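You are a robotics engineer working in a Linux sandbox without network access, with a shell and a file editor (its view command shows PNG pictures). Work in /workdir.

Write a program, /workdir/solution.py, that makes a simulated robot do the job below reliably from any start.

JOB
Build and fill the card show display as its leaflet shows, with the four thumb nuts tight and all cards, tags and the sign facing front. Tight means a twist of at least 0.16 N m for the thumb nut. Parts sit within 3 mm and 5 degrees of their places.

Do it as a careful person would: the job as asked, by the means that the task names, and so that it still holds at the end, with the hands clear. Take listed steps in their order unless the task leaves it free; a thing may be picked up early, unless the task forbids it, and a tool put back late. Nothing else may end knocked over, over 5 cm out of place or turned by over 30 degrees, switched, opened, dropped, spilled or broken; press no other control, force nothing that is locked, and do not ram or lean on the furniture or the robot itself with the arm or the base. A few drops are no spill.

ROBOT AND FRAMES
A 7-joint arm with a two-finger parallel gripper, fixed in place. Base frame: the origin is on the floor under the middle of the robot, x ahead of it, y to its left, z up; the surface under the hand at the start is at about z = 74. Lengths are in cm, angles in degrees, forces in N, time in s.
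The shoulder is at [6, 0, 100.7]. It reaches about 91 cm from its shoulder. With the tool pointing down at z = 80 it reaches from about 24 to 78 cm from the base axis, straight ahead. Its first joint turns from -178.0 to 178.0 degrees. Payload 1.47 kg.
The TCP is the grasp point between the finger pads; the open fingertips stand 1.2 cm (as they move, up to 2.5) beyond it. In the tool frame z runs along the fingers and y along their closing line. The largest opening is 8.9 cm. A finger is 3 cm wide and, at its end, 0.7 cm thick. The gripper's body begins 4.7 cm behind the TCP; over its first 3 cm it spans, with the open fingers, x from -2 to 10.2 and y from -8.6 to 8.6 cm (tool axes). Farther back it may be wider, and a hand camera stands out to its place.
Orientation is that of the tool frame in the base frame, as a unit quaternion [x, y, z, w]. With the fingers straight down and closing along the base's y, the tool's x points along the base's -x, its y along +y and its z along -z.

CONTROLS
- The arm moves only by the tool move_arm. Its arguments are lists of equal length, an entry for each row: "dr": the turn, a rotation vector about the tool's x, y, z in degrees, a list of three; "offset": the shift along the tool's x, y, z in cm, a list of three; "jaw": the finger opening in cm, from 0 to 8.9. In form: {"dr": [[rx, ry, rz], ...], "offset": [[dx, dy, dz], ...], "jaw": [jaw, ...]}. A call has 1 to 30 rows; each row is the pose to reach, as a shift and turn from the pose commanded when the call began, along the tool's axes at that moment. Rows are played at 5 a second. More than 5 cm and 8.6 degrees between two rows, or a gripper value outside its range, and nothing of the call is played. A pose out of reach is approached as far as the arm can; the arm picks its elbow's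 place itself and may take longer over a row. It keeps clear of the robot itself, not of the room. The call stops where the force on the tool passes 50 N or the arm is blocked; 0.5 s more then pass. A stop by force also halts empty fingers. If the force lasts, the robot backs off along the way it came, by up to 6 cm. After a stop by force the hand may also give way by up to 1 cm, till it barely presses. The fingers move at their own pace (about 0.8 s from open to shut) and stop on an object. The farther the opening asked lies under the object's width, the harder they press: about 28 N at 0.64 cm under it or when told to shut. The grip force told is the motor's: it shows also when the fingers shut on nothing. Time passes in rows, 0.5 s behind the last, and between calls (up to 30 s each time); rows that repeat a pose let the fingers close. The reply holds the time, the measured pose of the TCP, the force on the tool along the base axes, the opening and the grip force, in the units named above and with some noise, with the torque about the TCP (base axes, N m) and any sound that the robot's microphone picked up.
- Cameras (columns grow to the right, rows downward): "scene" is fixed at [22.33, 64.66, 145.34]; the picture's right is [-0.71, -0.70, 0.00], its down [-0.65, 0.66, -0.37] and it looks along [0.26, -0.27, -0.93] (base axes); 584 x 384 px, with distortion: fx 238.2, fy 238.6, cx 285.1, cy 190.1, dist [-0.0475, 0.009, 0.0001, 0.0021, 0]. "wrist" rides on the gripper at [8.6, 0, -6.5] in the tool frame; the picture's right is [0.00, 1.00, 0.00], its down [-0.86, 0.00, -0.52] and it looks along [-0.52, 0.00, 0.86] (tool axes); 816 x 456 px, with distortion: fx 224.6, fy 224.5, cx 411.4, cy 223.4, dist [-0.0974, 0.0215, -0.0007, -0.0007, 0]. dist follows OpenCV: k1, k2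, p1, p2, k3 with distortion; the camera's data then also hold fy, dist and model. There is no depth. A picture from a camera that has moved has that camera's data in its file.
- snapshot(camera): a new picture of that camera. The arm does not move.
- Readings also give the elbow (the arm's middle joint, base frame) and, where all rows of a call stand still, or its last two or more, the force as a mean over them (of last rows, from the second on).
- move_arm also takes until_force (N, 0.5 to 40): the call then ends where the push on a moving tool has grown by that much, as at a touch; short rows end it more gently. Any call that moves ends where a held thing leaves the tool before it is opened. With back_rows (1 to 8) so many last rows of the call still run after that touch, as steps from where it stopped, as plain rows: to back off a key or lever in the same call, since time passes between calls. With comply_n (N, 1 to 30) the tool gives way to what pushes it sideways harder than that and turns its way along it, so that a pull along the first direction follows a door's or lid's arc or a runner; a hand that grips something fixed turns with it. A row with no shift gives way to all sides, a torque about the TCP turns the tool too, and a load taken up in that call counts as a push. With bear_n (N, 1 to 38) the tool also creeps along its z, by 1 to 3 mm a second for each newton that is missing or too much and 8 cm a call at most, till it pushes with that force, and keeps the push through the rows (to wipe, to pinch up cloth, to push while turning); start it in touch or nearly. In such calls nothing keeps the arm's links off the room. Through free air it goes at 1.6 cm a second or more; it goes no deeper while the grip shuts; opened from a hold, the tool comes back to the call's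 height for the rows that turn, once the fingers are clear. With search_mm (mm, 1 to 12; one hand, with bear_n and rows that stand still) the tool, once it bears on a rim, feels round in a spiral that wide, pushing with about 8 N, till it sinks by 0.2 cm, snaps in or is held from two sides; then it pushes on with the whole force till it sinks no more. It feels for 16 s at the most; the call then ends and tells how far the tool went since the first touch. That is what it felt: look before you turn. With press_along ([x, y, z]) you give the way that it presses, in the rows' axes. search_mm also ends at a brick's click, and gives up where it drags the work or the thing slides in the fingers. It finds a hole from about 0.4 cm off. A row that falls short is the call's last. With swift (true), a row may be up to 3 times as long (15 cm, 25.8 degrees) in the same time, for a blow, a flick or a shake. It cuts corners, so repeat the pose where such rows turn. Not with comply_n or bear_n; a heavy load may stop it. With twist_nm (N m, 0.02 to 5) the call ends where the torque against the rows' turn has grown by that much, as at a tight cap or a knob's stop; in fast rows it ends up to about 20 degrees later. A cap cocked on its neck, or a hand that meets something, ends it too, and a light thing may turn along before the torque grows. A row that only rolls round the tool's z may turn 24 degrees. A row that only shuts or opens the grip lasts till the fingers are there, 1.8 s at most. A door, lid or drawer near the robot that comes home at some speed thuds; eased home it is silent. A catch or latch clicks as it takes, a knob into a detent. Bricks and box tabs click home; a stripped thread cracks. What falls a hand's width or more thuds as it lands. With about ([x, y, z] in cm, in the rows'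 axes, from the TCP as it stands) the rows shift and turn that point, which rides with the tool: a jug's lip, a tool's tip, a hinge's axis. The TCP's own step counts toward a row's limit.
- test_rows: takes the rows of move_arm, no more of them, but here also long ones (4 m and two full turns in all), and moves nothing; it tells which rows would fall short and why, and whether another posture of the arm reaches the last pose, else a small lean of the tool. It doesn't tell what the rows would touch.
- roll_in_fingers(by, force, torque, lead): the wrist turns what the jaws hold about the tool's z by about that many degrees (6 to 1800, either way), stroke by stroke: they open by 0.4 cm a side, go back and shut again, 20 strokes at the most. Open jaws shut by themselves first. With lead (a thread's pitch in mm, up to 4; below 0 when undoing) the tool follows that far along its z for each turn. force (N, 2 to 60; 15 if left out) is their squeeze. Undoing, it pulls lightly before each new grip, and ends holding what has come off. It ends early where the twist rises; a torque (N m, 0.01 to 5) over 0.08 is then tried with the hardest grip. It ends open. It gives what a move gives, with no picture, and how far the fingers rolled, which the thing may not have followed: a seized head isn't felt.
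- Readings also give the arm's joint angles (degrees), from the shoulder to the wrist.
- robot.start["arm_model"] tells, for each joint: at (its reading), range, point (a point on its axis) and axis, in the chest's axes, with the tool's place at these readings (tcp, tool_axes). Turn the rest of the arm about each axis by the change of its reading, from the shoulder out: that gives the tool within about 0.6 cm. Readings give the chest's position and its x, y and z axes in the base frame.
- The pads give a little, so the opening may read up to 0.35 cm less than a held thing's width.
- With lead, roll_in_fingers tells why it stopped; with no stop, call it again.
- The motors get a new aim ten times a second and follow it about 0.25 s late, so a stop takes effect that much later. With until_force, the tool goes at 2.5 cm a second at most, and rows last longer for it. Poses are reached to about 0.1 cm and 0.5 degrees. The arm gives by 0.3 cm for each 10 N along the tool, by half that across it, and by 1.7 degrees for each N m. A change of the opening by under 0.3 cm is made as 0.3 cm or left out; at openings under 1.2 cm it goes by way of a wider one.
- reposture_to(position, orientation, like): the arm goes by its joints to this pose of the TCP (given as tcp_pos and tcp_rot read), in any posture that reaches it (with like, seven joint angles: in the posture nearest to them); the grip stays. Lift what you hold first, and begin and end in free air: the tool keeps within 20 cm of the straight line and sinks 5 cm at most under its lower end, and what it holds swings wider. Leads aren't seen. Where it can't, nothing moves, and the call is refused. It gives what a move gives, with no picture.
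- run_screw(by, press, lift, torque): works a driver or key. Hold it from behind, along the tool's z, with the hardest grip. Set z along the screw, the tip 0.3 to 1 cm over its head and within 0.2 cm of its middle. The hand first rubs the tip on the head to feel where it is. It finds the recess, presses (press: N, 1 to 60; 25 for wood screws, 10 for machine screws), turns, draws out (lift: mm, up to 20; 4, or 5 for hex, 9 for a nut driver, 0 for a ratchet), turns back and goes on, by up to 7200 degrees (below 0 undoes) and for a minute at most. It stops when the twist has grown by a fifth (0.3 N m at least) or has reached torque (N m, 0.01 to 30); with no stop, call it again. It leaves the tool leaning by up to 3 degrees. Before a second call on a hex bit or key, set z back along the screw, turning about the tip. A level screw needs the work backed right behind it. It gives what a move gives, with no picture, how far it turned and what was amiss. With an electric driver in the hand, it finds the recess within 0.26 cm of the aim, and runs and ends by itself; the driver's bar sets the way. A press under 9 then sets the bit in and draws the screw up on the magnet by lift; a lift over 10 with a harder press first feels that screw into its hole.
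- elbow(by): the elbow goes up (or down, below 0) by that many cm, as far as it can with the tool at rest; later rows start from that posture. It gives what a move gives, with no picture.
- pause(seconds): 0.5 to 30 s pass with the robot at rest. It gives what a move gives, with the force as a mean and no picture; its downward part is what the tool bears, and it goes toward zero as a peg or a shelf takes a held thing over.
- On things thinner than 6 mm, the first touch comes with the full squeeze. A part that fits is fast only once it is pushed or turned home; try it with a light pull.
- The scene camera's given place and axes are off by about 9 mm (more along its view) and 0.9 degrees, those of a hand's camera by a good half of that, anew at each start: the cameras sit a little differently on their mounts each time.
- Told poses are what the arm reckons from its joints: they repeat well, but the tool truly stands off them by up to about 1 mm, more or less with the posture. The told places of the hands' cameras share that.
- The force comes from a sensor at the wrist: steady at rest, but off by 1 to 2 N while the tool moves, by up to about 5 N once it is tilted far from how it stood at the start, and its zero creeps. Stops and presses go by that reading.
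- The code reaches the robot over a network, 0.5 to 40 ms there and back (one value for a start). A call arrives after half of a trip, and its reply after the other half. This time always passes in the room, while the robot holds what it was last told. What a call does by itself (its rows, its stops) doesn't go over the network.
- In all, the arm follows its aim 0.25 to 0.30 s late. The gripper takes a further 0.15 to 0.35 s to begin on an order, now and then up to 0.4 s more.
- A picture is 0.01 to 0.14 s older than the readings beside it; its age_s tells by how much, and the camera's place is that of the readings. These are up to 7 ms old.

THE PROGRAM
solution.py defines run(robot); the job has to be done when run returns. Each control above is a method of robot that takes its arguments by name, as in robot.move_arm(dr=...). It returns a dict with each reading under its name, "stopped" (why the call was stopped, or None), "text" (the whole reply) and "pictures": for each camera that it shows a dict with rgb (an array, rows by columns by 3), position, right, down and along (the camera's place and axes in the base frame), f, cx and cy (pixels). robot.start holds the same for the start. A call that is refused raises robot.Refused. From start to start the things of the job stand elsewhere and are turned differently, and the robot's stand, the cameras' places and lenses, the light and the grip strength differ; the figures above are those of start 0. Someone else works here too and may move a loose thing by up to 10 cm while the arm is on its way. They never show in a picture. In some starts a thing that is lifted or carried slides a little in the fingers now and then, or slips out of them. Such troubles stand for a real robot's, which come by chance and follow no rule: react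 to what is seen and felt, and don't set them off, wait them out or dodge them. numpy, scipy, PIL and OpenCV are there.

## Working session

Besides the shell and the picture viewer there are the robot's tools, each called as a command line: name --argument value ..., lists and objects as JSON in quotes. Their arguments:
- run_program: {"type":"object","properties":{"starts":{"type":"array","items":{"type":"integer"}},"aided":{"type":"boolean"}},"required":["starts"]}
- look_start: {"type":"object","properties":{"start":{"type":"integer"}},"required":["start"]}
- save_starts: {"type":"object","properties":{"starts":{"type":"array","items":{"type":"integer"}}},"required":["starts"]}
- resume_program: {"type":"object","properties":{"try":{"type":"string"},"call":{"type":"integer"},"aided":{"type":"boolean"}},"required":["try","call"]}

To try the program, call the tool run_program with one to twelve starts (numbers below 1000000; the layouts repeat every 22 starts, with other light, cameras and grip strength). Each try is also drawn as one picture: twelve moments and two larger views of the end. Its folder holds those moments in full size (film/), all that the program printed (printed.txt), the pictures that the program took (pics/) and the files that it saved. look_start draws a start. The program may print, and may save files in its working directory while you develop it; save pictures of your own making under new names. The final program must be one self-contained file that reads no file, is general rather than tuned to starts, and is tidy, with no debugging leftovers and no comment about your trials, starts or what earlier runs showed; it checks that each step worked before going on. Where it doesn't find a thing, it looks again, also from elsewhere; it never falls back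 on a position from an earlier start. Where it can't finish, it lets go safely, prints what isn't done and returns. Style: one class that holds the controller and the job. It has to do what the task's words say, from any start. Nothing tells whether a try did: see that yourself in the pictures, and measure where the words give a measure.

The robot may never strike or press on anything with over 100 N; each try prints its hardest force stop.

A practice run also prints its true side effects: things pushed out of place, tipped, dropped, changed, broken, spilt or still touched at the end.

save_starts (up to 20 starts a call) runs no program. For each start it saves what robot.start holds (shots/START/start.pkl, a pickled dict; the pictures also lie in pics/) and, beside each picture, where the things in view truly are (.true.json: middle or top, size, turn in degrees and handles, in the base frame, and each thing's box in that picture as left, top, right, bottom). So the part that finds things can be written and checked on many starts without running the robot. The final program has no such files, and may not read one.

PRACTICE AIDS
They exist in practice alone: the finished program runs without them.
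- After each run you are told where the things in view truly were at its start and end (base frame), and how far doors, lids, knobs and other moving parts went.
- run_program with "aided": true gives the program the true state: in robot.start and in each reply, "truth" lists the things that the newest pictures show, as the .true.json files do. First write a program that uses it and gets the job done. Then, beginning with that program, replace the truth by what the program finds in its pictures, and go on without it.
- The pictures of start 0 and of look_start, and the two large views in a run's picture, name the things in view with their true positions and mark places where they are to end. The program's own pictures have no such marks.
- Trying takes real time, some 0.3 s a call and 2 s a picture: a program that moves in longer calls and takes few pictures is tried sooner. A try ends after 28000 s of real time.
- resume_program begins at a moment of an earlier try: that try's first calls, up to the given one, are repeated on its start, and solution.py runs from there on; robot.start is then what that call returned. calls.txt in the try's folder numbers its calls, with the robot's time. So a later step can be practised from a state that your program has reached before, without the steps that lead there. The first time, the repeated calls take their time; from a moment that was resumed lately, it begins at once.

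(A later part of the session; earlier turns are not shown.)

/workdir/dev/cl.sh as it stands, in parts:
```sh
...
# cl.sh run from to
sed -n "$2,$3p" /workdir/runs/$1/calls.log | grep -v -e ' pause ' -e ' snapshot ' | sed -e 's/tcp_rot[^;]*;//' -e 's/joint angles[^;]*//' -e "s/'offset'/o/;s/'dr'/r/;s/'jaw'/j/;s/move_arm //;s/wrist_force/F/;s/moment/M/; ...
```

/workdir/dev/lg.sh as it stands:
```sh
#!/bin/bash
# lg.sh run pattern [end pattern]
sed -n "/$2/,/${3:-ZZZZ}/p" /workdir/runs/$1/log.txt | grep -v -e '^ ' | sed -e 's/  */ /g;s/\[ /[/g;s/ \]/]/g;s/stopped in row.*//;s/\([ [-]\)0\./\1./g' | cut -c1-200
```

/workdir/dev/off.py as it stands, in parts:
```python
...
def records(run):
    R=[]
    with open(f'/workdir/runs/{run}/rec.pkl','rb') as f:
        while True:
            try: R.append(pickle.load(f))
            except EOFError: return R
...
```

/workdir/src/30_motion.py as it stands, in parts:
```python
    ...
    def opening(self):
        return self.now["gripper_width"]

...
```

run_program --starts '[100,101,102,103,104,105,106,107]' --aided true

```text
start 100: the program ran to its end; ended at 1440 s after 667 calls; force stops 0; side effects: none; picture: runs/015_start100/film.png
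truly, at the start (base frame, cm): display plinth middle [35.0, 47.2, 75.1], turned -164.0 degrees; slotted rail middle [56.3, 20.0, 76.0], turned 47.0 degrees; slotted rail middle [63.1, 14.4, 75.9], turned 37.0 degrees; stepped side middle [47.1, 19.0, 80.3], turned -43.0 degrees; stepped side middle [56.6, 29.3, 80.3], turned -43.0 degrees; red card slab middle [6.1, 73.4, 81.7], turned -45.0 degrees; blue card slab middle [-3.7, 63.7, 81.7], turned -45.0 degrees; yellow card slab middle [12.7, 79.8, 81.7], turned -45.0 degrees; green card slab middle [2.8, 70.1, 81.7], turned -45.0 degrees; purple card slab middle [9.4, 76.6, 81.7], turned -45.0 degrees; orange card slab middle [-0.5, 66.9, 81.7], turned -45.0 degrees; white price tag middle [8.9, 59.3, 77.0], turned -45.0 degrees; pink price tag middle [13.2, 63.5, 77.0], turned -45.0 degrees; teal price tag middle [4.7, 55.1, 77.0], turned -45.0 degrees; display sign middle [18.8, 69.3, 76.4], turned -45.0 degrees; thumb nut middle [40.3, 21.2, 75.6], turned 137.0 degrees
truly, at the end (base frame, cm): display plinth middle [35.0, 47.2, 75.1], turned -164.0 degrees; slotted rail middle [35.3, 46.0, 79.5], turned 16.0 degrees; slotted rail middle [36.9, 40.3, 83.5], turned 16.0 degrees; stepped side middle [23.9, 39.6, 80.2], turned -164.0 degrees; stepped side middle [48.4, 46.7, 80.2], turned -164.0 degrees; red card slab middle [5.7, 73.7, 82.4], turned -45.0 degrees; blue card slab middle [27.5, 49.7, 81.4], turned -164.0 degrees; yellow card slab middle [41.5, 47.9, 85.8], turned -164.0 degrees; green card slab middle [2.8, 70.1, 81.7], turned -45.0 degrees; purple card slab middle [43.1, 42.2, 89.8], turned -164.0 degrees; orange card slab middle [30.6, 38.5, 89.8], turned -164.0 degrees; white price tag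 middle [33.7, 51.5, 77.3], turned -164.0 degrees; pink price tag middle [35.3, 45.9, 81.7], turned -164.0 degrees; teal price tag middle [37.0, 40.2, 85.7], turned -164.0 degrees; display sign middle [32.6, 55.1, 76.7], turned -164.0 degrees; thumb nut middle [40.2, 21.1, 75.6], turned 142.0 degrees
[('lower left nut', 'the fingers missed it'), ('lower right nut', 'the fingers missed it'), ('upper left nut', 'the fingers missed it'), ('red card', 'it slipped out of the fingers'), ('green card', "it can't be grasped where it is")]

start 101: the program ran to its end; ended at 1843 s after 771 calls; force stops 0; side effects: show purple is still touched; picture: runs/015_start101/film.png
truly, at the start (base frame, cm): display plinth middle [35.3, 39.4, 75.1], turned -118.0 degrees; slotted rail middle [60.9, 10.5, 76.0], turned 45.0 degrees; slotted rail middle [68.6, 5.3, 75.8], turned -146.0 degrees; stepped side middle [51.6, 9.9, 80.3], turned -45.0 degrees; stepped side middle [61.5, 19.8, 80.3], turned -45.0 degrees; red card slab middle [10.7, 64.0, 81.7], turned -45.0 degrees; blue card slab middle [0.9, 54.2, 81.7], turned -45.0 degrees; yellow card slab middle [17.2, 70.5, 81.7], turned -45.0 degrees; green card slab middle [7.4, 60.7, 81.7], turned -45.0 degrees; purple card slab middle [13.9, 67.2, 81.7], turned -45.0 degrees; orange card slab middle [4.2, 57.5, 81.7], turned -45.0 degrees; white price tag middle [13.6, 50.0, 77.0], turned -45.0 degrees; pink price tag middle [17.9, 54.2, 77.0], turned -45.0 degrees; teal price tag middle [9.4, 45.7, 77.0], turned -45.0 degrees; display sign middle [23.4, 60.0, 76.4], turned -45.0 degrees; thumb nut middle [44.9, 12.4, 75.6], turned 135.0 degrees
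truly, at the end (base frame, cm): display plinth middle [35.3, 39.2, 75.1], turned -118.0 degrees; slotted rail middle [36.5, 38.7, 79.5], turned 62.0 degrees; slotted rail middle [41.6, 35.8, 83.5], turned -118.0 degrees; stepped side middle [33.0, 25.9, 80.2], turned -118.0 degrees; stepped side middle [45.1, 48.5, 80.2], turned -118.0 degrees; red card slab middle [34.4, 47.1, 81.4], turned -119.0 degrees; blue card slab middle [28.3, 35.7, 81.4], turned -119.0 degrees; yellow card slab middle [39.6, 44.5, 85.8], turned -118.0 degrees; green card slab middle [7.4, 60.7, 81.7], turned -45.0 degrees; purple card slab middle [53.4, 22.4, 104.4], turned -155.0 degrees; orange card slab middle [38.9, 29.9, 89.8], turned -118.0 degrees; white price tag middle [31.3, 41.4, 77.3], turned -119.0 degrees; pink price tag middle [36.6, 38.7, 81.7], turned -118.0 degrees; teal price tag middle [41.8, 35.8, 85.7], turned -118.0 degrees; display sign middle [28.1, 43.1, 76.7], turned -119.0 degrees; thumb nut middle [42.4, 49.9, 81.3], turned -113.0 degrees
[('upper right nut', 'it slipped out of the fingers'), ('green card', 'it slipped out of the fingers'), ('purple card', "it doesn't go into its seat")]

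start 102: the program ran to its end; ended at 170 s after 90 calls; force stops 0; side effects: none; picture: runs/015_start102/film.png
truly, at the start (base frame, cm): display plinth middle [40.2, 38.6, 75.1], turned -158.0 degrees; slotted rail middle [65.1, 13.7, 76.0], turned 49.0 degrees; slotted rail middle [69.3, 10.0, 76.0], turned 49.0 degrees; stepped side middle [55.9, 12.4, 80.3], turned -41.0 degrees; stepped side middle [65.0, 23.0, 80.3], turned -41.0 degrees; red card slab middle [14.2, 67.5, 81.7], turned -45.0 degrees; blue card slab middle [4.5, 57.8, 81.7], turned -45.0 degrees; yellow card slab middle [20.7, 74.0, 81.7], turned -45.0 degrees; green card slab middle [11.0, 64.3, 81.7], turned -45.0 degrees; purple card slab middle [17.5, 70.8, 81.7], turned -45.0 degrees; orange card slab middle [7.7, 61.0, 81.7], turned -45.0 degrees; white price tag middle [17.2, 53.5, 77.0], turned -45.0 degrees; pink price tag middle [21.4, 57.8, 77.0], turned -45.0 degrees; teal price tag middle [12.9, 49.3, 77.0], turned -45.0 degrees; display sign middle [26.9, 63.6, 76.4], turned -45.0 degrees; thumb nut middle [50.1, 14.7, 75.6], turned -117.0 degrees
truly, at the end (base frame, cm): display plinth middle [40.2, 38.6, 75.1], turned -158.0 degrees; slotted rail middle [65.1, 13.7, 76.0], turned 49.0 degrees; slotted rail middle [69.3, 10.0, 76.0], turned 49.0 degrees; stepped side middle [55.8, 12.3, 80.3], turned -40.0 degrees; stepped side middle [53.6, 39.5, 80.2], turned -158.0 degrees; red card slab middle [14.2, 67.5, 81.7], turned -45.0 degrees; blue card slab middle [4.5, 57.8, 81.7], turned -45.0 degrees; yellow card slab middle [20.7, 74.0, 81.7], turned -45.0 degrees; green card slab middle [11.0, 64.3, 81.7], turned -45.0 degrees; purple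 card slab middle [17.5, 70.8, 81.7], turned -45.0 degrees; orange card slab middle [7.7, 61.0, 81.7], turned -45.0 degrees; white price tag middle [17.2, 53.5, 77.0], turned -45.0 degrees; pink price tag middle [21.4, 57.8, 77.0], turned -45.0 degrees; teal price tag middle [12.9, 49.3, 77.0], turned -45.0 degrees; display sign middle [26.9, 63.6, 76.4], turned -45.0 degrees; thumb nut middle [50.1, 14.7, 75.6], turned -117.0 degrees
[('right side', 'it slipped out of the fingers')]

start 103: the program ran to its end; ended at 207 s after 105 calls; force stops 0; side effects: none; picture: runs/015_start103/film.png
truly, at the start (base frame, cm): display plinth middle [39.1, 40.7, 75.1], turned 131.0 degrees; slotted rail middle [67.2, 11.3, 76.0], turned 42.0 degrees; slotted rail middle [68.1, 4.0, 76.0], turned -133.0 degrees; stepped side middle [57.9, 11.3, 80.3], turned -48.0 degrees; stepped side middle [68.4, 20.6, 80.3], turned -48.0 degrees; red card slab middle [14.2, 67.5, 81.7], turned -45.0 degrees; blue card slab middle [4.5, 57.8, 81.7], turned -45.0 degrees; yellow card slab middle [20.7, 74.0, 81.7], turned -45.0 degrees; green card slab middle [11.0, 64.3, 81.7], turned -45.0 degrees; purple card slab middle [17.5, 70.8, 81.7], turned -45.0 degrees; orange card slab middle [7.7, 61.0, 81.7], turned -45.0 degrees; white price tag middle [17.2, 53.5, 77.0], turned -45.0 degrees; pink price tag middle [21.4, 57.8, 77.0], turned -45.0 degrees; teal price tag middle [12.9, 49.3, 77.0], turned -45.0 degrees; display sign middle [26.9, 63.6, 76.4], turned -45.0 degrees; thumb nut middle [51.3, 14.1, 75.6], turned 132.0 degrees
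truly, at the end (base frame, cm): display plinth middle [39.1, 40.7, 75.1], turned 131.0 degrees; slotted rail middle [69.9, 12.9, 76.0], turned 42.0 degrees; slotted rail middle [68.2, 4.0, 76.0], turned -133.0 degrees; stepped side middle [44.2, 28.2, 80.2], turned 131.0 degrees; stepped side middle [27.5, 47.5, 80.2], turned 131.0 degrees; red card slab middle [14.2, 67.5, 81.7], turned -45.0 degrees; blue card slab middle [4.5, 57.8, 81.7], turned -45.0 degrees; yellow card slab middle [20.7, 74.0, 81.7], turned -45.0 degrees; green card slab middle [11.0, 64.3, 81.7], turned -45.0 degrees; purple card slab middle [17.5, 70.8, 81.7], turned -45.0 degrees; orange card slab middle [7.7, 61.0, 81.7], turned -45.0 degrees; white price tag middle [17.2, 53.5, 77.0], turned -45.0 degrees; pink price tag middle [21.4, 57.8, 77.0], turned -45.0 degrees; teal price tag middle [12.9, 49.3, 77.0], turned -45.0 degrees; display sign middle [26.9, 63.6, 76.4], turned -45.0 degrees; thumb nut middle [51.3, 14.1, 75.6], turned 132.0 degrees
[('lower rail', 'the fingers met something')]

start 104: the program ran to its end; ended at 1876 s after 693 calls; force stops 0; side effects: none; picture: runs/015_start104/film.png
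truly, at the start (base frame, cm): display plinth middle [24.6, 46.3, 75.1], turned 38.0 degrees; slotted rail middle [49.0, 20.3, 76.0], turned 44.0 degrees; slotted rail middle [56.9, 15.2, 75.8], turned 27.0 degrees; stepped side middle [39.7, 19.8, 80.3], turned -46.0 degrees; stepped side middle [49.7, 29.5, 80.3], turned -46.0 degrees; red card slab middle [2.9, 70.3, 81.7], turned -44.0 degrees; blue card slab middle [-6.7, 60.3, 81.7], turned -44.0 degrees; yellow card slab middle [9.3, 76.9, 81.7], turned -44.0 degrees; green card slab middle [-0.3, 66.9, 81.7], turned -44.0 degrees; purple card slab middle [6.1, 73.6, 81.7], turned -44.0 degrees; orange card slab middle [-3.5, 63.6, 81.7], turned -44.0 degrees; white price tag middle [6.1, 56.3, 77.0], turned -44.0 degrees; pink price tag middle [10.3, 60.6, 77.0], turned -44.0 degrees; teal price tag middle [1.9, 52.0, 77.0], turned -44.0 degrees; display sign middle [15.7, 66.5, 76.4], turned -44.0 degrees; thumb nut middle [33.0, 22.3, 75.6], turned 134.0 degrees
truly, at the end (base frame, cm): display plinth middle [24.5, 46.3, 75.1], turned 38.0 degrees; slotted rail middle [23.7, 47.2, 79.5], turned 39.0 degrees; slotted rail middle [20.1, 52.0, 83.5], turned 38.0 degrees; stepped side middle [31.9, 57.6, 80.2], turned 38.0 degrees; stepped side middle [11.9, 41.7, 80.2], turned 38.0 degrees; red card slab middle [22.2, 38.8, 81.4], turned 39.0 degrees; blue card slab middle [32.4, 46.9, 81.4], turned 38.0 degrees; yellow card slab middle [18.6, 43.2, 85.8], turned 39.0 degrees; green card slab middle [28.7, 51.3, 85.8], turned 39.0 degrees; purple card slab middle [14.8, 48.1, 89.8], turned 38.0 degrees; orange card slab middle [25.4, 55.8, 89.8], turned 38.0 degrees; white price tag middle [27.3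, 42.9, 77.3], turned 38.0 degrees; pink price tag middle [23.6, 47.4, 81.7], turned 39.0 degrees; teal price tag middle [20.1, 52.0, 85.7], turned 38.0 degrees; display sign middle [29.7, 39.9, 76.7], turned 39.0 degrees; thumb nut middle [10.0, 44.1, 85.3], turned -107.0 degrees
[]

start 105: the program ran to its end; ended at 395 s after 218 calls; force stops 0; side effects: show nut00 is still touched; picture: runs/015_start105/film.png
truly, at the start (base frame, cm): display plinth middle [34.9, 42.8, 75.1], turned 128.0 degrees; slotted rail middle [62.0, 15.3, 76.0], turned 54.0 degrees; slotted rail middle [66.6, 12.0, 76.0], turned 54.0 degrees; stepped side middle [53.0, 13.2, 80.3], turned -36.0 degrees; stepped side middle [61.2, 24.6, 80.3], turned -36.0 degrees; red card slab middle [10.7, 71.1, 81.7], turned -45.0 degrees; blue card slab middle [0.9, 61.3, 81.7], turned -45.0 degrees; yellow card slab middle [17.2, 77.6, 81.7], turned -45.0 degrees; green card slab middle [7.4, 67.8, 81.7], turned -45.0 degrees; purple card slab middle [13.9, 74.3, 81.7], turned -45.0 degrees; orange card slab middle [4.2, 64.6, 81.7], turned -45.0 degrees; white price tag middle [13.6, 57.1, 77.0], turned -45.0 degrees; pink price tag middle [17.9, 61.3, 77.0], turned -45.0 degrees; display sign middle [23.4, 67.1, 76.4], turned -45.0 degrees; thumb nut middle [45.9, 14.6, 75.6], turned 144.0 degrees; thumb nut middle [49.7, 19.9, 75.6], turned 144.0 degrees
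truly, at the end (base frame, cm): display plinth middle [34.8, 42.8, 75.1], turned 127.0 degrees; slotted rail middle [33.8, 42.1, 79.5], turned 127.0 degrees; slotted rail middle [29.2, 38.4, 83.5], turned 128.0 degrees; stepped side middle [39.3, 30.1, 80.2], turned 128.0 degrees; stepped side middle [23.7, 50.4, 80.2], turned 127.0 degrees; red card slab middle [10.7, 71.1, 81.7], turned -45.0 degrees; blue card slab middle [0.9, 61.3, 81.7], turned -45.0 degrees; yellow card slab middle [17.2, 77.6, 81.7], turned -45.0 degrees; green card slab middle [7.4, 67.8, 81.7], turned -45.0 degrees; purple card slab middle [13.9, 74.3, 81.7], turned -45.0 degrees; orange card slab middle [4.2, 64.6, 81.7], turned -45.0 degrees; white price tag middle [13.6, 57.1, 77.0], turned -45.0 degrees; pink price tag middle [17.9, 61.3, 77.0], turned -45.0 degrees; teal price tag middle [9.4, 52.8, 77.0], turned -45.0 degrees; display sign middle [23.4, 67.1, 76.4], turned -45.0 degrees; thumb nut middle [51.9, 21.5, 108.2], turned 152.0 degrees
[('lower left nut', 'the fingers missed it'), ('lower right nut', 'the fingers missed it'), ('upper left nut', "it doesn't go onto its stud")]

start 106: the program ran to its end; ended at 1002 s after 525 calls; force stops 0; side effects: none; picture: runs/015_start106/film.png
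truly, at the start (base frame, cm): display plinth middle [50.4, 13.9, 75.1], turned -143.0 degrees; slotted rail middle [46.7, -19.9, 76.0], turned 0.0 degrees; slotted rail middle [47.7, -30.8, 75.8], turned -8.0 degrees; stepped side middle [43.1, -15.8, 80.3], turned -91.0 degrees; stepped side middle [57.1, -16.0, 80.3], turned -91.0 degrees; red card slab middle [51.1, 51.1, 81.7], turned -89.0 degrees; blue card slab middle [37.3, 51.0, 81.7], turned -89.0 degrees; yellow card slab middle [60.3, 51.2, 81.7], turned -89.0 degrees; green card slab middle [46.5, 51.1, 81.7], turned -89.0 degrees; purple card slab middle [55.7, 51.2, 81.7], turned -89.0 degrees; orange card slab middle [41.9, 51.0, 81.7], turned -89.0 degrees; white price tag middle [43.4, 39.1, 77.0], turned -89.0 degrees; pink price tag middle [49.4, 39.1, 77.0], turned -89.0 degrees; teal price tag middle [37.4, 39.0, 77.0], turned -89.0 degrees; display sign middle [57.4, 39.4, 76.4], turned -89.0 degrees; thumb nut middle [40.2, -9.3, 75.6], turned 89.0 degrees
truly, at the end (base frame, cm): display plinth middle [50.5, 13.8, 75.1], turned -142.0 degrees; slotted rail middle [54.8, 8.1, 83.5], turned 38.0 degrees; slotted rail middle [51.3, 12.9, 79.5], turned 38.0 degrees; stepped side middle [42.9, 2.7, 80.2], turned -142.0 degrees; stepped side middle [63.2, 18.3, 80.2], turned -143.0 degrees; red card slab middle [53.0, 21.2, 81.4], turned -142.0 degrees; blue card slab middle [42.6, 13.4, 81.4], turned -142.0 degrees; yellow card slab middle [56.7, 16.5, 85.8], turned -142.0 degrees; green card slab middle [46.2, 8.9, 85.8], turned -142.0 degrees; purple card slab middle [60.0, 12.1, 89.8], turned -142.0 degrees; orange card slab middle [49.7, 4.1, 89.8], turned -142.0 degrees; white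 price tag middle [47.8, 17.4, 77.3], turned -142.0 degrees; pink price tag middle [51.4, 12.7, 81.7], turned -142.0 degrees; teal price tag middle [54.9, 8.1, 85.7], turned -142.0 degrees; display sign middle [45.4, 20.3, 76.7], turned -142.0 degrees; thumb nut middle [61.4, 20.6, 81.9], turned -147.0 degrees
[('lower left nut', 'it slipped out of the fingers'), ('lower right nut', 'it slipped out of the fingers'), ('upper left nut', 'it slipped out of the fingers'), ('upper right nut', 'the fingers missed it')]

start 107: the program ran to its end; ended at 1099 s after 523 calls; force stops 0; side effects: none; picture: runs/015_start107/film.png
truly, at the start (base frame, cm): display plinth middle [44.3, -4.0, 75.1], turned -173.0 degrees; slotted rail middle [45.1, -35.4, 76.0], turned 1.0 degrees; slotted rail middle [44.6, -50.6, 75.1], turned 163.0 degrees; stepped side middle [38.0, -29.4, 80.3], turned -89.0 degrees; stepped side middle [52.0, -29.1, 80.3], turned -89.0 degrees; red card slab middle [47.4, 35.9, 81.7], turned -91.0 degrees; blue card slab middle [33.6, 36.2, 81.7], turned -91.0 degrees; yellow card slab middle [56.6, 35.8, 81.7], turned -91.0 degrees; green card slab middle [42.8, 36.0, 81.7], turned -91.0 degrees; purple card slab middle [52.0, 35.9, 81.7], turned -91.0 degrees; orange card slab middle [38.2, 36.1, 81.7], turned -91.0 degrees; white price tag middle [39.3, 24.1, 77.0], turned -91.0 degrees; pink price tag middle [45.3, 24.0, 77.0], turned -91.0 degrees; teal price tag middle [33.3, 24.2, 77.0], turned -91.0 degrees; display sign middle [53.3, 24.0, 76.4], turned -91.0 degrees; thumb nut middle [34.9, -22.9, 75.6], turned 91.0 degrees
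truly, at the end (base frame, cm): display plinth middle [44.3, -4.0, 75.1], turned -173.0 degrees; slotted rail middle [45.2, -11.3, 83.5], turned 7.0 degrees; slotted rail middle [44.6, -5.3, 79.5], turned -173.0 degrees; stepped side middle [32.2, -9.9, 80.2], turned -173.0 degrees; stepped side middle [57.6, -6.6, 80.2], turned -173.0 degrees; red card slab middle [50.1, 1.2, 81.4], turned -173.0 degrees; blue card slab middle [37.3, -0.4, 81.4], turned -173.0 degrees; yellow card slab middle [51.0, -4.5, 85.8], turned -173.0 degrees; green card slab middle [38.1, -6.2, 85.8], turned -173.0 degrees; purple card slab middle [51.7, -10.4, 89.8], turned -173.0 degrees; orange card slab middle [38.8, -12.3, 89.8], turned -173.0 degrees; white price tag middle [43.7, 0.4, 77.3], turned -173.0 degrees; pink price tag middle [44.7, -5.5, 81.7], turned -173.0 degrees; teal price tag middle [45.2, -11.3, 85.7], turned -173.0 degrees; display sign middle [43.3, 4.1, 76.7], turned -173.0 degrees; thumb nut middle [58.0, -9.6, 85.3], turned -167.0 degrees
[('lower left nut', 'the fingers missed it'), ('lower right nut', "it can't be grasped where it is"), ('upper right nut', "it can't be grasped where it is")]
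```

```bash
cd /workdir; for s in 100 101 102 103 105 106 107; do echo "== $s"; grep -v '^ ' runs/015_start$s/log.txt | grep -B4 -e '\] FAIL' | grep -v -e '^--' -e Runtime -e '^$' -e SAVED -e TRUTH | sed -e 's/Traceback.*//;s/  */ /g;s/\[ /[/g;s/ \]/]/g;s/\([ [-]\)0\./\1./g' | grep -v -e STEP -e ' own' | cut -c1-130; done
```

```text
== 100
[293] pick None [. . 2.74] .0 4.1
[298] update nut .859 [-.01 -.08 -.01 -. -. .]
[307] gripped 2.33 [-.28 .07 .07] [-.02 -.08 .01] [.02 .02 -.03 .12 -.44 .34]
[307] FAIL lower left nut the fingers missed it 
[313] pick None [. . 2.74] .0 4.1
[316] update nut .828 [-.02 -.07 -. -. .01 -.]
[325] gripped 2.33 [-.38 -.05 .3] [-.01 -.05 .01] [.01 -.06 .02 -.22 -.05 .2]
[325] FAIL lower right nut the fingers missed it 
[644] pick None [. . 2.74] .0 4.1
[648] update nut .81 [-.01 -.06 -.01 -. . -.]
[657] gripped 2.33 [-.18 -.16 .23] [.01 . .01] [.02 -.03 .05 .33 .09 .2]
[657] FAIL upper left nut the fingers missed it 
[1184] align card tray .754 [-.06 -.04 .05 .07 .12 .02]
[1194] gripped .63 [-.27 -.37 .67] [.05 -.03 -.02] [.01 .03 .03 .03 -.4 -.15]
[1197] lifted .63 [-.2 -.3 .5] [.04 -.06 -.03] T:0.0 -.0 -.1 tilt 0
[1199] FAIL red card it slipped out of the fingers 
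[1206] FAIL green card it can't be grasped where it is 
== 101
[1062] align plinth .716 [.12 .35 .02 .02 -.08 .04]
[1065] watch .447 [-.06 .02 -.07 -.01 .01 -.] T:18.7 -18.4 -7.0 tilt 0 !!
[1065] align plinth .773 [.01 -. .03 -.2 .15 .01]
[1072] stud [.05 -.05 .82 -.1 .26 -.28]
[1082] FAIL upper right nut it slipped out of the fingers 
[1425] align card tray .754 [.08 -.01 .03 -.02 -.01 -.14]
[1431] gripped .65 [-1.69 -.63 .02] [.01 -.16 .09] [.01 .02 . .1 . .24]
[1434] lifted .65 [-1.3 -.2 -1.2] [.03 -.19 .01] T:-.2 -.2 .0 tilt 0
[1436] FAIL green card it slipped out of the fingers 
[1810] tap (0.24, .2) [.27 .3] .011 [-.01 -.3 .02]
[1818] tap (0.24, -.2) [.19 -.2] .002 [-.03 -.29 .01]
[1827] tap (-.24, .2) [-.36 .28] -.009 [-.03 -.37 .01]
[1834] tap (-.24, -.2) [-.27 -.16] -.009 [-.01 -.34 .01]
[1836] FAIL purple card it doesn't go into its seat 
== 102
[154] align kit tray .835 [.05 .19 .1 .07 .04 -.02]
[160] gripped 1.21 [-.19 -.15 .08] [-.01 . .02] [.01 -.02 .02 -.23 -.07 -.06]
[163] lifted 1.21 [. -.1 -1.3] [.03 . .] T:0.1 .1 .0 tilt 1
[164] FAIL right side it slipped out of the fingers 
== 103
[187] placed T:0.2 .1 .0 tilt 0
[187] pick None [. . 2.93] .0 4.4
[196] update rail .825 [1.99 -.6 -.17 .58 -2.02 .23]
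[200] FAIL lower rail the fingers met something 
== 105
[272] pick None [. . 2.74] .0 4.1
[278] update nut .81 [-.06 -.11 -. -. . -.]
[282] gripped 2.33 [-.26 .09 .13] [-.03 -.03 -.02] [-.04 -. . .03 -.11 -.02]
[282] FAIL lower left nut the fingers missed it 
[288] pick None [. . 2.74] .0 4.1
[291] update nut .794 [-.02 -.11 -. -. . -.]
[296] gripped 2.33 [-.17 .29 .11] [-.04 -.02 -.01] [.04 -.04 .03 .03 -.11 .09]
[296] FAIL lower right nut the fingers missed it 
[364] watch .755 [-.06 .01 .04 -. .08 -.] T:0.1 -.0 .0 tilt 0
[364] align plinth .925 [.01 -.01 .02 .01 .02 -.03]
[370] stud [.05 -.06 1.04 -. . .08]
[387] search [.08 -.1 1.03 -.5 -.09 .84] chest axes: [[1.0, .0, .0001], [.0, 1.0, .0], [-.0001, .0, 1.0]]
[387] FAIL upper left nut it doesn't go onto its stud 
== 106
[253] align plinth .853 [.03 .08 -.02 -.12 -.15 .1]
[255] watch .625 [-.04 .05 -.01 -.02 .07 -.] T:-.0 -.0 -.0 tilt 0
[255] align plinth .841 [-.03 . .05 .05 -.01 -.]
[260] stud [-.04 -.02 .56 .06 .14 -.05]
[278] FAIL lower left nut it slipped out of the fingers 
[306] align plinth .833 [-. -.18 -.05 -.24 .09 -.09]
[309] watch .681 [-.05 .04 -.02 -.02 .05 -.] T:0.0 .0 .0 tilt 0
[309] align plinth .883 [-.02 .04 .03 .14 .08 .07]
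[313] stud [-.05 .01 .6 -.02 .2 -.05]
[330] FAIL lower right nut it slipped out of the fingers 
[398] align plinth .813 [-.01 .08 .04 .16 .08 .17]
[400] watch .673 [-.09 .06 . -.02 .06 -.] T:-.0 -.0 .0 tilt 0
[400] align plinth .781 [-. . .01 .02 .03 .]
[406] stud [.03 -.02 .37 .08 -.07 -.14]
[424] FAIL upper left nut it slipped out of the fingers 
[430] pick None [. . 2.74] .0 4.1
[437] update nut .774 [-.01 -.05 -.01 . . .]
[442] gripped 2.31 [-.08 .21 .41] [-.03 -.02 -.01] [-.02 -.04 .05 .46 -.06 .06]
[442] FAIL upper right nut the fingers missed it 
== 107
[229] pick None [. . 2.74] .0 4.1
[233] update nut .778 [-.08 -.02 -.01 . . .]
[241] gripped 2.31 [-.1 -.49 .37] [.08 -.02 .01] [.02 -.05 -.05 .03 .12 .02]
[241] FAIL lower left nut the fingers missed it 
[247] pick None [. . 2.74] .0 4.1
[250] update nut .145 [.58 -.2 -. . . -.]
[250] SEARCH nut
[260] loose nut [.95 .84 .83 .75 .73 .73 .7 .64]
[260] FAIL lower right nut it can't be grasped where it is 
[505] tight True stopped in row 2: the torque grew by the amount asked; the commanded pose is now the measured one [.8 -.3 .1] [.1
[511] update upper left nut .651 [-.04 .07 -.01 -. -. -.]
[511] placed T:-.0 -.2 -.0 tilt 0
[511] FAIL upper right nut it can't be grasped where it is 
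```

```bash
cd /workdir && grep -h -o "stopped[^;|]*" runs/015*/calls.log | sed 's/[0-9.]\+/N/g' | sort | uniq -c | sort -rn | cut -c1-250| head -20; grep -h -o -i "sound[^;]*\|heard[^;]*\|thud[^;]*" runs/015*/calls.log | sort | uniq -c; grep -e '!!' runs/015*/log.txt | sed -e 's/runs.015_start//;s/.log.txt//;s/  */ /g;s/\[ /[/g;s/ \]/]/g;s/\([ [-]\)0\./\1./g' | cut -c1-150
```

```text
    280 stopped in row N: the force on the tool changed by as much as was asked
      9 stopped: the twist at the wrist rose to the torque asked for
      9 stopped in row N: the torque grew by the amount asked
      3 stopped in row N: the held thing left the tool
      3 stopped in row N: it sank and bears again, or is held from two sides
100:[342] lifted 2.81 [-.5 -.3 -1.4] [.05 -.06 -.01] T:0.0 .0 -.0 tilt 11 !!
100:[676] lifted 2.48 [-.3 -.1 -.4] [.03 -.06 .] T:-12.2 -15.1 -1.4 tilt 0 !!
100:[685] watch .537 [.01 .08 .02 -.02 -.05 -.] T:-11.0 19.1 -18.7 tilt 0 !!
100:[688] watch .556 [-.02 .09 .04 -.03 .01 -.] T:-21.9 12.0 -12.3 tilt 0 !!
100:[872] placed T:20.0 -8.1 -9.6 tilt 0 !!
100:[936] placed T:0.1 -.1 .0 tilt 6 !!
100:[958] lifted .3 [-.1 -.3 .1] [.08 . -.01] T:0.1 .0 -.6 tilt 0 !!
100:[968] watch .548 [-.03 .07 -. -.02 -.01 .02] T:0.1 .0 -.6 tilt 0 !!
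100:[971] watch .548 [-.03 .08 -.03 -.03 .01 .01] T:0.1 -.0 -.6 tilt 1 !!
101:[102] watch .636 [-.07 .03 -.04 -.01 .03 -.03] T:-.1 -.0 -.2 tilt 3 !!
101:[104] watch .53 [.03 .03 .07 .02 .03 -.03] T:-.2 -.0 -.2 tilt 3 !!
101:[600] lifted 2.4 [-.5 . -.4] [. -.07 .01] T:-16.7 24.1 4.4 tilt 0 !!
101:[607] watch .638 [-.13 .02 -.04 -. .06 -.] T:18.7 -17.4 -9.0 tilt 0 !!
101:[610] watch .574 [-.1 .02 -.02 -.01 .08 -.] T:18.8 -17.1 -2.9 tilt 0 !!
101:[784] placed T:11.8 22.7 -.1 tilt 0 !!
101:[800] lifted 2.81 [-.5 .3 -.9] [-.05 -.07 .] T:0.1 .2 -.0 tilt 10 !!
101:[854] lifted 2.4 [-.3 .4 -.2] [-.06 -.03 .] T:-11.9 28.8 4.4 tilt 0 !!
101:[861] watch .543 [-.11 .01 -.04 -. .07 -.] T:4.1 4.9 -13.1 tilt 0 !!
101:[864] watch .489 [-.09 .03 -.03 -.01 .04 -.] T:4.1 4.7 -6.8 tilt 0 !!
101:[1042] placed T:-5.5 2.9 -4.0 tilt 0 !!
101:[1054] lifted 2.4 [-1.3 .2 -.5] [-.02 -.2 .01] T:-7.5 33.3 4.3 tilt 0 !!
101:[1062] watch .542 [-.12 .02 -.04 -.01 .06 -.] T:18.3 -18.4 -13.1 tilt 0 !!
101:[1065] watch .447 [-.06 .02 -.07 -.01 .01 -.] T:18.7 -18.4 -7.0 tilt 0 !!
101:[1605] placed T:0.0 .1 -.1 tilt 3 !!
101:[1628] lifted .65 [-1.8 .2 -1.] [-.02 -.26 .02] T:-.5 -.2 .1 tilt 0 !!
104:[306] lifted 2.48 [.2 -.1 -.3] [.02 .04 -.01] T:-13.9 -13.7 -1.4 tilt 0 !!
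104:[313] watch .7 [-.04 .01 .05 -.01 .02 -.] T:-24.6 -8.1 -14.9 tilt 0 !!
104:[315] watch .63 [. .04 .02 -.01 -.01 .] T:-24.5 -8.1 -8.6 tilt 0 !!
104:[498] placed T:19.2 -17.0 -5.8 tilt 0 !!
104:[511] lifted 2.48 [.5 -.2 -.5] [.03 .08 .] T:-9.3 -9.0 -1.3 tilt 0 !!
104:[518] watch .636 [-.04 .04 .03 -.01 .05 -.] T:-31.5 9.4 -14.8 tilt 0 !!
104:[520] watch .64 [-.03 .02 .01 -.01 .04 -.] T:-31.5 9.3 -8.6 tilt 0 !!
104:[702] placed T:-.8 -32.8 -5.6 tilt 0 !!
104:[717] lifted 2.79 [.6 .1 -.7] [-.01 .09 .] T:-.0 -.0 .0 tilt 7 !!
104:[1083] lifted 2.48 [.2 -.1 .1] [-.01 .04 .01] T:-30.0 17.4 8.4 tilt 0 !!
104:[1090] watch .636 [-.02 .06 .04 -.02 . -.] T:-24.3 9.5 -9.0 tilt 0 !!
104:[1092] watch .618 [-.04 .05 .03 -.01 . -.] T:-24.0 9.2 -2.9 tilt 0 !!
104:[1275] placed T:-19.9 -15.9 -.1 tilt 0 !!
104:[1775] placed T:0.4 -.3 .0 tilt 2 !!
104:[1871] placed T:-.0 .2 .1 tilt 3 !!
105:[243] lifted 2.8 [-.2 .3 -1.] [-.02 -.03 -.01] T:0.1 .1 .0 tilt 3 !!
106:[201] lifted 2.81 [-.4 .1 -.9] [-.02 -.05 -.03] T:0.1 .1 -.0 tilt 14 !!
106:[894] placed T:-.3 .3 -.2 tilt 3 !!
107:[1096] placed T:-.4 .2 .3 tilt 0 !!
```

```bash
cd /workdir && cat > dev/drops.py <<'E'
from off import *
import glob
W={'side':'stepped','rail':'rail','nut':'nut','card':'card slab','tag':'tag','sign':'sign'}
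for d in sorted(glob.glob('/workdir/runs/%s*'%sys.argv[1])):
    run=d.split('/')[-1]; R=records(run)
    for i,x in enumerate(R[1:],1):
        r=x[2]
        if not isinstance(r,str) and 'left the tool' in (r['stopped'] or ''):
            p=R[i-1][2]; j=i
            while not (R[j][2].get('held') is None): j-=1
            g=R[j][2]; k=r['held'][0]
            print(run,i,r['held'][:2],r['stopped'][:18],'rows',len(x[1]['dr']),'t since grip %.1f'%(r['clock']-g['clock']),'moved',np.subtract(r['tcp_pos'],g['tcp_pos']),'before',np.subtract(p['tcp_pos'],g['tcp_pos']),'w',r['gripper_width'],[l for l in r['text'].split('\n') if 'sound' in l or 'hear' in l])
            for q in (g,r,R[min(i+3,len(R)-1)][2]):
                L=[t for t in q.get('truth') or [] if W[k] in t['name'] and (r['held'][1] or ' ').split()[0 if r['held'][1] else slice(0)] .__class__ and (k not in('card','tag') or r['held'][1].split()[0] in t['name'])]
                if L: t=min(L,key=lambda t:norm(np.subtract(t['centre'],r['tcp_pos']))); print('    ',t['centre'],t['yaw'],t['tilt'])
E
cd dev; python3 drops.py 015; cd ..; grep -A3 -B3 "left the tool" runs/015_start100/calls.log | sed -e 's/tcp_rot[^;]*;//' -e 's/joint angles[^;]*//' | cut -c1-330 | head -5; grep search_mm runs/015_start105/calls.log | sed 's/.*joint angles//'
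```

```text
015_start100 542 ('card', 'red card') stopped in row 5:  rows 18 t since grip 5.1 moved [-0.03 -0.7  12.16] before [0.03 0.01 2.43] w 0.0 []
     [6.1, 73.4, 81.7] -45.0 0
     [5.6, 73.6, 82.4] -45.0 13
     [5.7, 73.7, 82.4] -45.0 13
015_start101 531 ('card', 'green card') stopped in row 7:  rows 26 t since grip 5.3 moved [ 0.04 -0.03 15.89] before [0.03 0.01 2.38] w 0.0 []
     [7.4, 60.8, 81.7] -46.0 0
     [7.4, 60.7, 81.7] -45.0 0
     [7.4, 60.7, 81.7] -45.0 0
015_start102 84 ('side', None) stopped in row 5:  rows 22 t since grip 4.5 moved [-0.93  0.79  9.28] before [0.06 0.   1.97] w 0.0 []
     [55.8, 12.4, 80.3] -41.0 0
     [55.8, 12.3, 80.3] -40.0 0
     [55.8, 12.3, 80.3] -40.0 0
539 move_arm follow {'offset': (2, [0.01, -0.0, 0.01]), 'dr': (2, [0.05, -0.03, -0.18]), 'jaw': (2, 2.2)} | clock: 1192.3 ; tcp_pos: [6.91, 72.56, 87.51] ;  wrist_force: [-0.3, -0.2, 0.8] ; moment: [0.05, -0.05, -0.02] ; gripper_width: 2.18 ; finger_force: 0.1 ; 
540 move_arm set_jaw {'offset': (2, [0.0, 0.0, 0.0]), 'dr': (2, [0.0, 0.0, 0.0]), 'jaw': (2, 0.0)} | clock: 1193.9 ; tcp_pos: [6.9, 72.55, 87.49] ;  wrist_force: [-0.3, -0.2, 0.5] ; mean force: [-0.27, -0.37, 0.67] ; moment: [0.05, -0.03, -0.02] ; gripper_width: 0.63 ; finger_force: 28.2 ; 
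541 move_arm follow {'offset': (14, [-0.84, -0.0, -2.25]), 'dr': (14, [-0.0, 0.0, 0.0]), 'jaw': (14, 0.0), 'comply_n': 2.0} | clock: 1197.3 ; tcp_pos: [6.93, 72.56, 89.92] ;  wrist_force: [-0.2, -0.3, 0.5] ; moment: [0.04, -0.06, -0.03] ; gripper_width: 0.63 ; finger_force: 27.6 ; 
542 move_arm follow {'offset': (18, [-2.51, 13.78, -6.74]), 'dr': (18, [-0.02, -0.11, 0.11]), 'jaw': (18, 0.0)} | clock: 1199.0 ; tcp_pos: [6.87, 71.85, 99.65] ;  wrist_force: [0.0, -0.3, 1.0] ; moment: [0.06, -0.03, -0.02] ; gripper_width: 0.0 ; finger_force: 22.3 ; ; stopped in row 5: the held thing left the tool; the commande
543 pause <module> {'seconds': 1.0} | clock: 1200.5 ; tcp_pos: [6.87, 71.85, 99.65] ;  wrist_force: [-0.1, -0.3, 0.8] ; mean force: [-0.19, -0.28, 0.83] ; moment: [0.06, -0.03, -0.02] ; gripper_width: 0.0 ; finger_force: 21.9 ; 
: [21.8, -3.5, 20.6, 135.6, 1.7, 47.1, -94.6] ; the tool went since the first touch: [-0.05, -0.01, 0.0]
```

View /workdir/runs/015_start104/film.png

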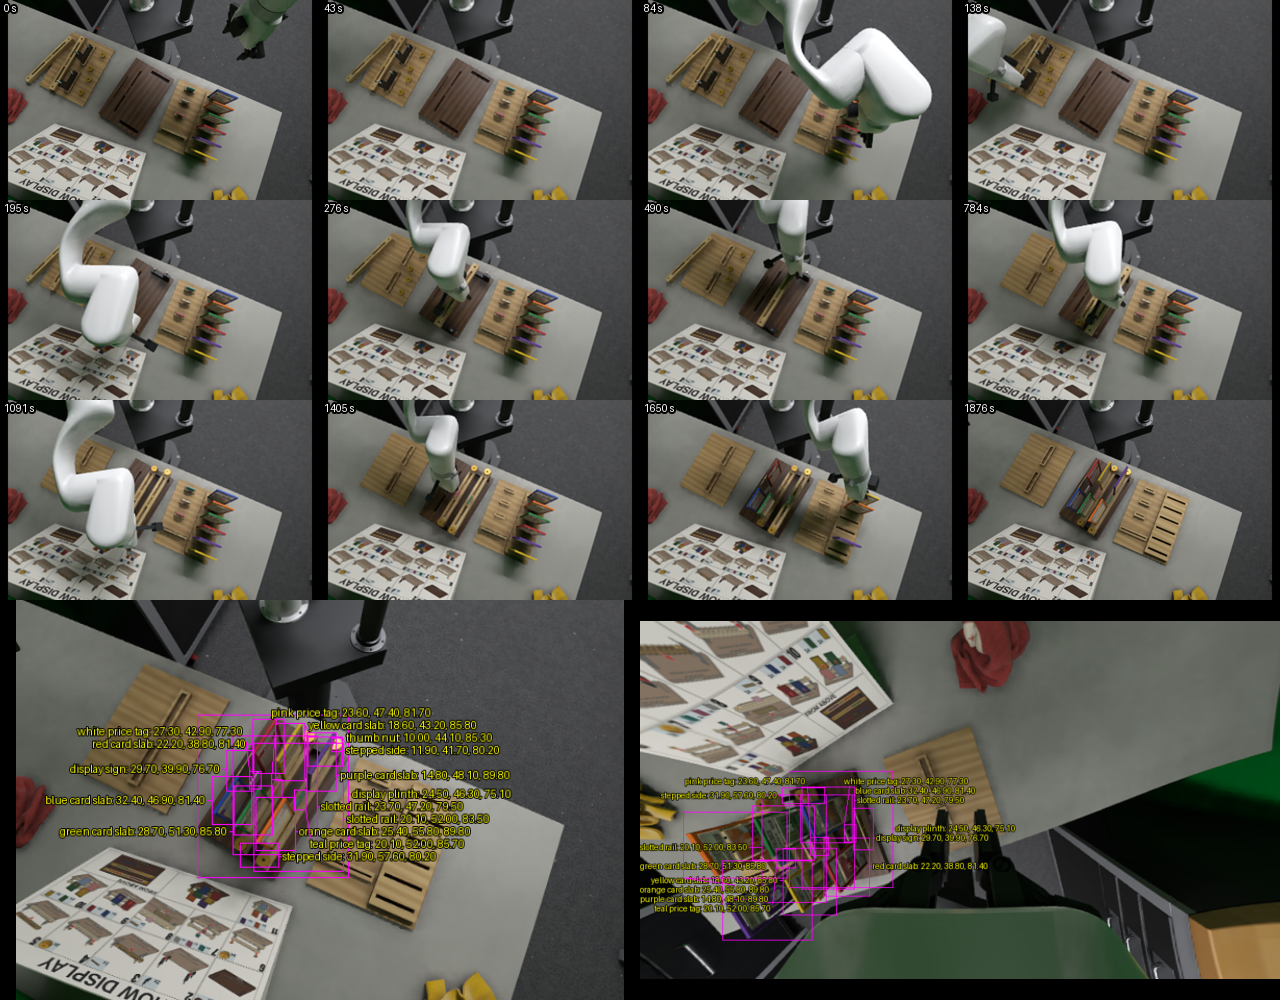

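```bash
cd /workdir && dev/lg.sh 015_start101 "STEP purple" | head -48 | cut -c1-120; dev/lg.sh 015_start105 "STEP left side" "STEP lower left" | grep -v -e watch -e gripped| cut -c1-110;  dev/lg.sh 015_start105 "STEP upper left" | tail -9 | cut -c1-110
```

```text
[1605] STEP purple card [19.1 -40.1 14.1 167.4 103.6 32.8 66.6]
[1605] pick purple card [-. . 12.97] -.0 2.2
[1618] align card tray .573 [.04 .01 -.04 .29 .48 -.21]
[1618] own .716
[1625] gripped .65 [-1.65 -.12 -.22] [.04 -.24 .03] [-.02 -.03 -. -.12 .05 .21]
[1628] lifted .65 [-1.8 .2 -1.] [-.02 -.26 .02] T:-.5 -.2 .1 tilt 0 !!
[1636] watch .638 [.03 .11 .03 -.13 .03 .11] T:-.3 -.1 .0 tilt 1
[1636] align plinth .581 [.02 .1 -.16 .54 -.02 -.22]
[1640] watch .638 [.04 .08 .02 -.09 .06 .1] T:-.3 -.2 .0 tilt 0
[1640] update upper rail .896 [-.09 . . -. . -.08]
[1648] rim -.104 [-2. .3 .5] [.03 -.33 .02]
[1656] tap (0.0, .0) [-.06 .02] .001 [.05 -.26 .01]
[1663] tap (0.12, .0) [.18 -.02] .001 [.13 -.3 .01]
[1670] tap (-.12, .0) [-.15 -.01] .021 [.1 -.32 .01]
[1675] tap (0.0, .1) [-.05 .08] .021 [.08 -.33 .02]
[1681] tap (0.0, -.1) [-. -.1] -.029 [.06 -.35 .01]
[1687] tap (0.12, .1) [.14 .04] .001 [.06 -.36 .01]
[1696] tap (0.12, -.1) [.17 -.13] .001 [.04 -.31 .02]
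[1702] tap (-.12, .1) [-.06 .08] .011 [.05 -.32 .]
[1710] tap (-.12, -.1) [-.07 -.11] .011 [-.02 -.32 .01]
[1719] tap (0.24, .0) [.26 -.08] -.089 [-.04 -.3 .01]
[1728] tap (-.24, .0) [-.17 .03] .001 [.07 -.33 .]
[1734] tap (0.0, .2) [.04 .12] .011 [.06 -.36 .]
[1742] tap (0.0, -.2) [.06 -.18] .011 [.01 -.36 .]
[1749] tap (0.24, .1) [.24 .04] .001 [.04 -.27 .01]
[1758] tap (0.24, -.1) [.31 -.14] -.169 [-.07 -.33 .03]
[1765] tap (-.24, .1) [-.22 .11] .02 [.01 -.31 .01]
[1772] tap (-.24, -.1) [-.21 -.19] .001 [.04 -.29 .01]
[1780] tap (0.12, .2) [.15 .19] -.009 [-.01 -.28 .01]
[1787] tap (0.12, -.2) [.14 -.16] .011 [. -.3 .02]
[1793] tap (-.12, .2) [-.07 .13] .01 [-.01 -.36 .01]
[1801] tap (-.12, -.2) [-.03 -.21] .011 [-.08 -.31 .02]
[1810] tap (0.24, .2) [.27 .3] .011 [-.01 -.3 .02]
[1818] tap (0.24, -.2) [.19 -.2] .002 [-.03 -.29 .01]
[1827] tap (-.24, .2) [-.36 .28] -.009 [-.03 -.37 .01]
[1834] tap (-.24, -.2) [-.27 -.16] -.009 [-.01 -.34 .01]
[1836] FAIL purple card it doesn't go into its seat Traceback (most recent call last):
RuntimeError: it doesn't go into its seat

[1836] SAVED fail3 call 765
[1838] TRUTH []
[80] STEP left side [5.2 16.2 14.5 96.3 5.3 63.6 -65.6]
[80] pick None [2.7 . 6.89] -.0 2.8
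[92] align kit tray .815 [.08 -.03 .02 -.04 .22 -.01]
[92] own .887
[103] lifted 1.2 [-.5 .1 -1.1] [. -.08 -.01] T:0.1 .0 .0 tilt 0
[111] align plinth .974 [.01 -.08 .08 -.12 -.02 -.06]
[114] align plinth .926 [-.04 .01 . .02 -.02 -.02]
[121] rim -.054 [-.5 .1 .3] [-.01 -.09 -.01]
[126] tap (0.0, .0) [.01 .03] -.154 [-.02 -.05 .]
[134] tap (0.12, .0) [.1 -.02] -.036 [-.07 -.04 .]
[142] tap (-.12, .0) [-.14 -.08] -.141 [. -.05 .]
[152] tap (0.0, .1) [.06 .07] -.578 [.03 -.09 .]
[155] home [-.06 .08 . -.1 .03 -.01] [-.8 .1 .3] [-.02 -.13 -.01]
[162] update left side .694 [.06 .04 -. -.05 .01 -.52]
[162] placed T:-.1 -.0 -.1 tilt 0
[162] STEP right side [28.8 -2.9 13.3 134.5 1.2 48.1 4.]
[162] pick None [2.7 -. 6.89] .0 2.8
[166] align kit tray .734 [-.11 -.17 -.11 .04 .13 .03]
[166] own .68
[175] lifted 1.2 [-.5 .4 -.8] [-.05 -.09 -.01] T:0.2 .0 .1 tilt 0
[183] align plinth .848 [-.03 .1 -.17 .35 .05 -.05]
[186] align plinth .853 [-.03 -.03 .05 -.07 .11 -.19]
[193] rim -.065 [-.5 .4 .2] [. -.14 -.01]
[202] tap (0.0, .0) [.01 -.02] -.117 [.02 -.08 .]
[210] tap (0.12, .0) [.13 .05] -.027 [-.06 -.01 -.01]
[217] tap (-.12, .0) [-.1 -.03] -.572 [.02 -.03 .]
[220] home [-.17 -.02 . -.19 .32 -.13] [-.3 .1 .4] [.01 -.11 -.01]
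[227] update right side .478 [-.05 -.08 . -.02 -. 1.57]
[227] placed T:0.1 -.1 .0 tilt 0
[227] STEP lower rail [26.8 20. 49.2 113.4 -18.4 54.6 -131.8]
[227] pick None [. . 2.93] .0 4.4
[236] update rail .987 [.01 .06 .13 2.92 .13 -.04]
[243] lifted 2.8 [-.2 .3 -1.] [-.02 -.03 -.01] T:0.1 .1 .0 tilt 3 !!
[249] align plinth .711 [.1 .02 .05 .12 -.05 .27]
[252] align plinth .919 [-.05 .01 -. -.22 -.21 -.01]
[259] tap (0.0, .0) [-.03 -.01] -.585 [-.03 -.07 .]
[266] home [-.01 -.13 .01 -.1 -.06 .04] [-.3 . .5] [.01 -.03 .01]
[272] update lower rail .882 [.07 -.06 .03 .01 -.02 -.2]
[272] placed T:-.0 -.0 -.0 tilt 0
[272] STEP lower left nut [25. 17.2 33. 118.2 -12.5 47.8 -61.8]
[364] watch .755 [-.06 .01 .04 -. .08 -.] T:0.1 -.0 .0 tilt 0
[364] align plinth .925 [.01 -.01 .02 .01 .02 -.03]
[370] stud [.05 -.06 1.04 -. . .08]
[387] search [.08 -.1 1.03 -.5 -.09 .84] chest axes: [[1.0, .0, .0001], [.0, 1.0, .0], [-.0001, .0, 1.0]]
[387] FAIL upper left nut it doesn't go onto its stud Traceback (most recent call last):
RuntimeError: it doesn't go onto its stud

[387] SAVED fail3 call 212
[390] TRUTH []
```

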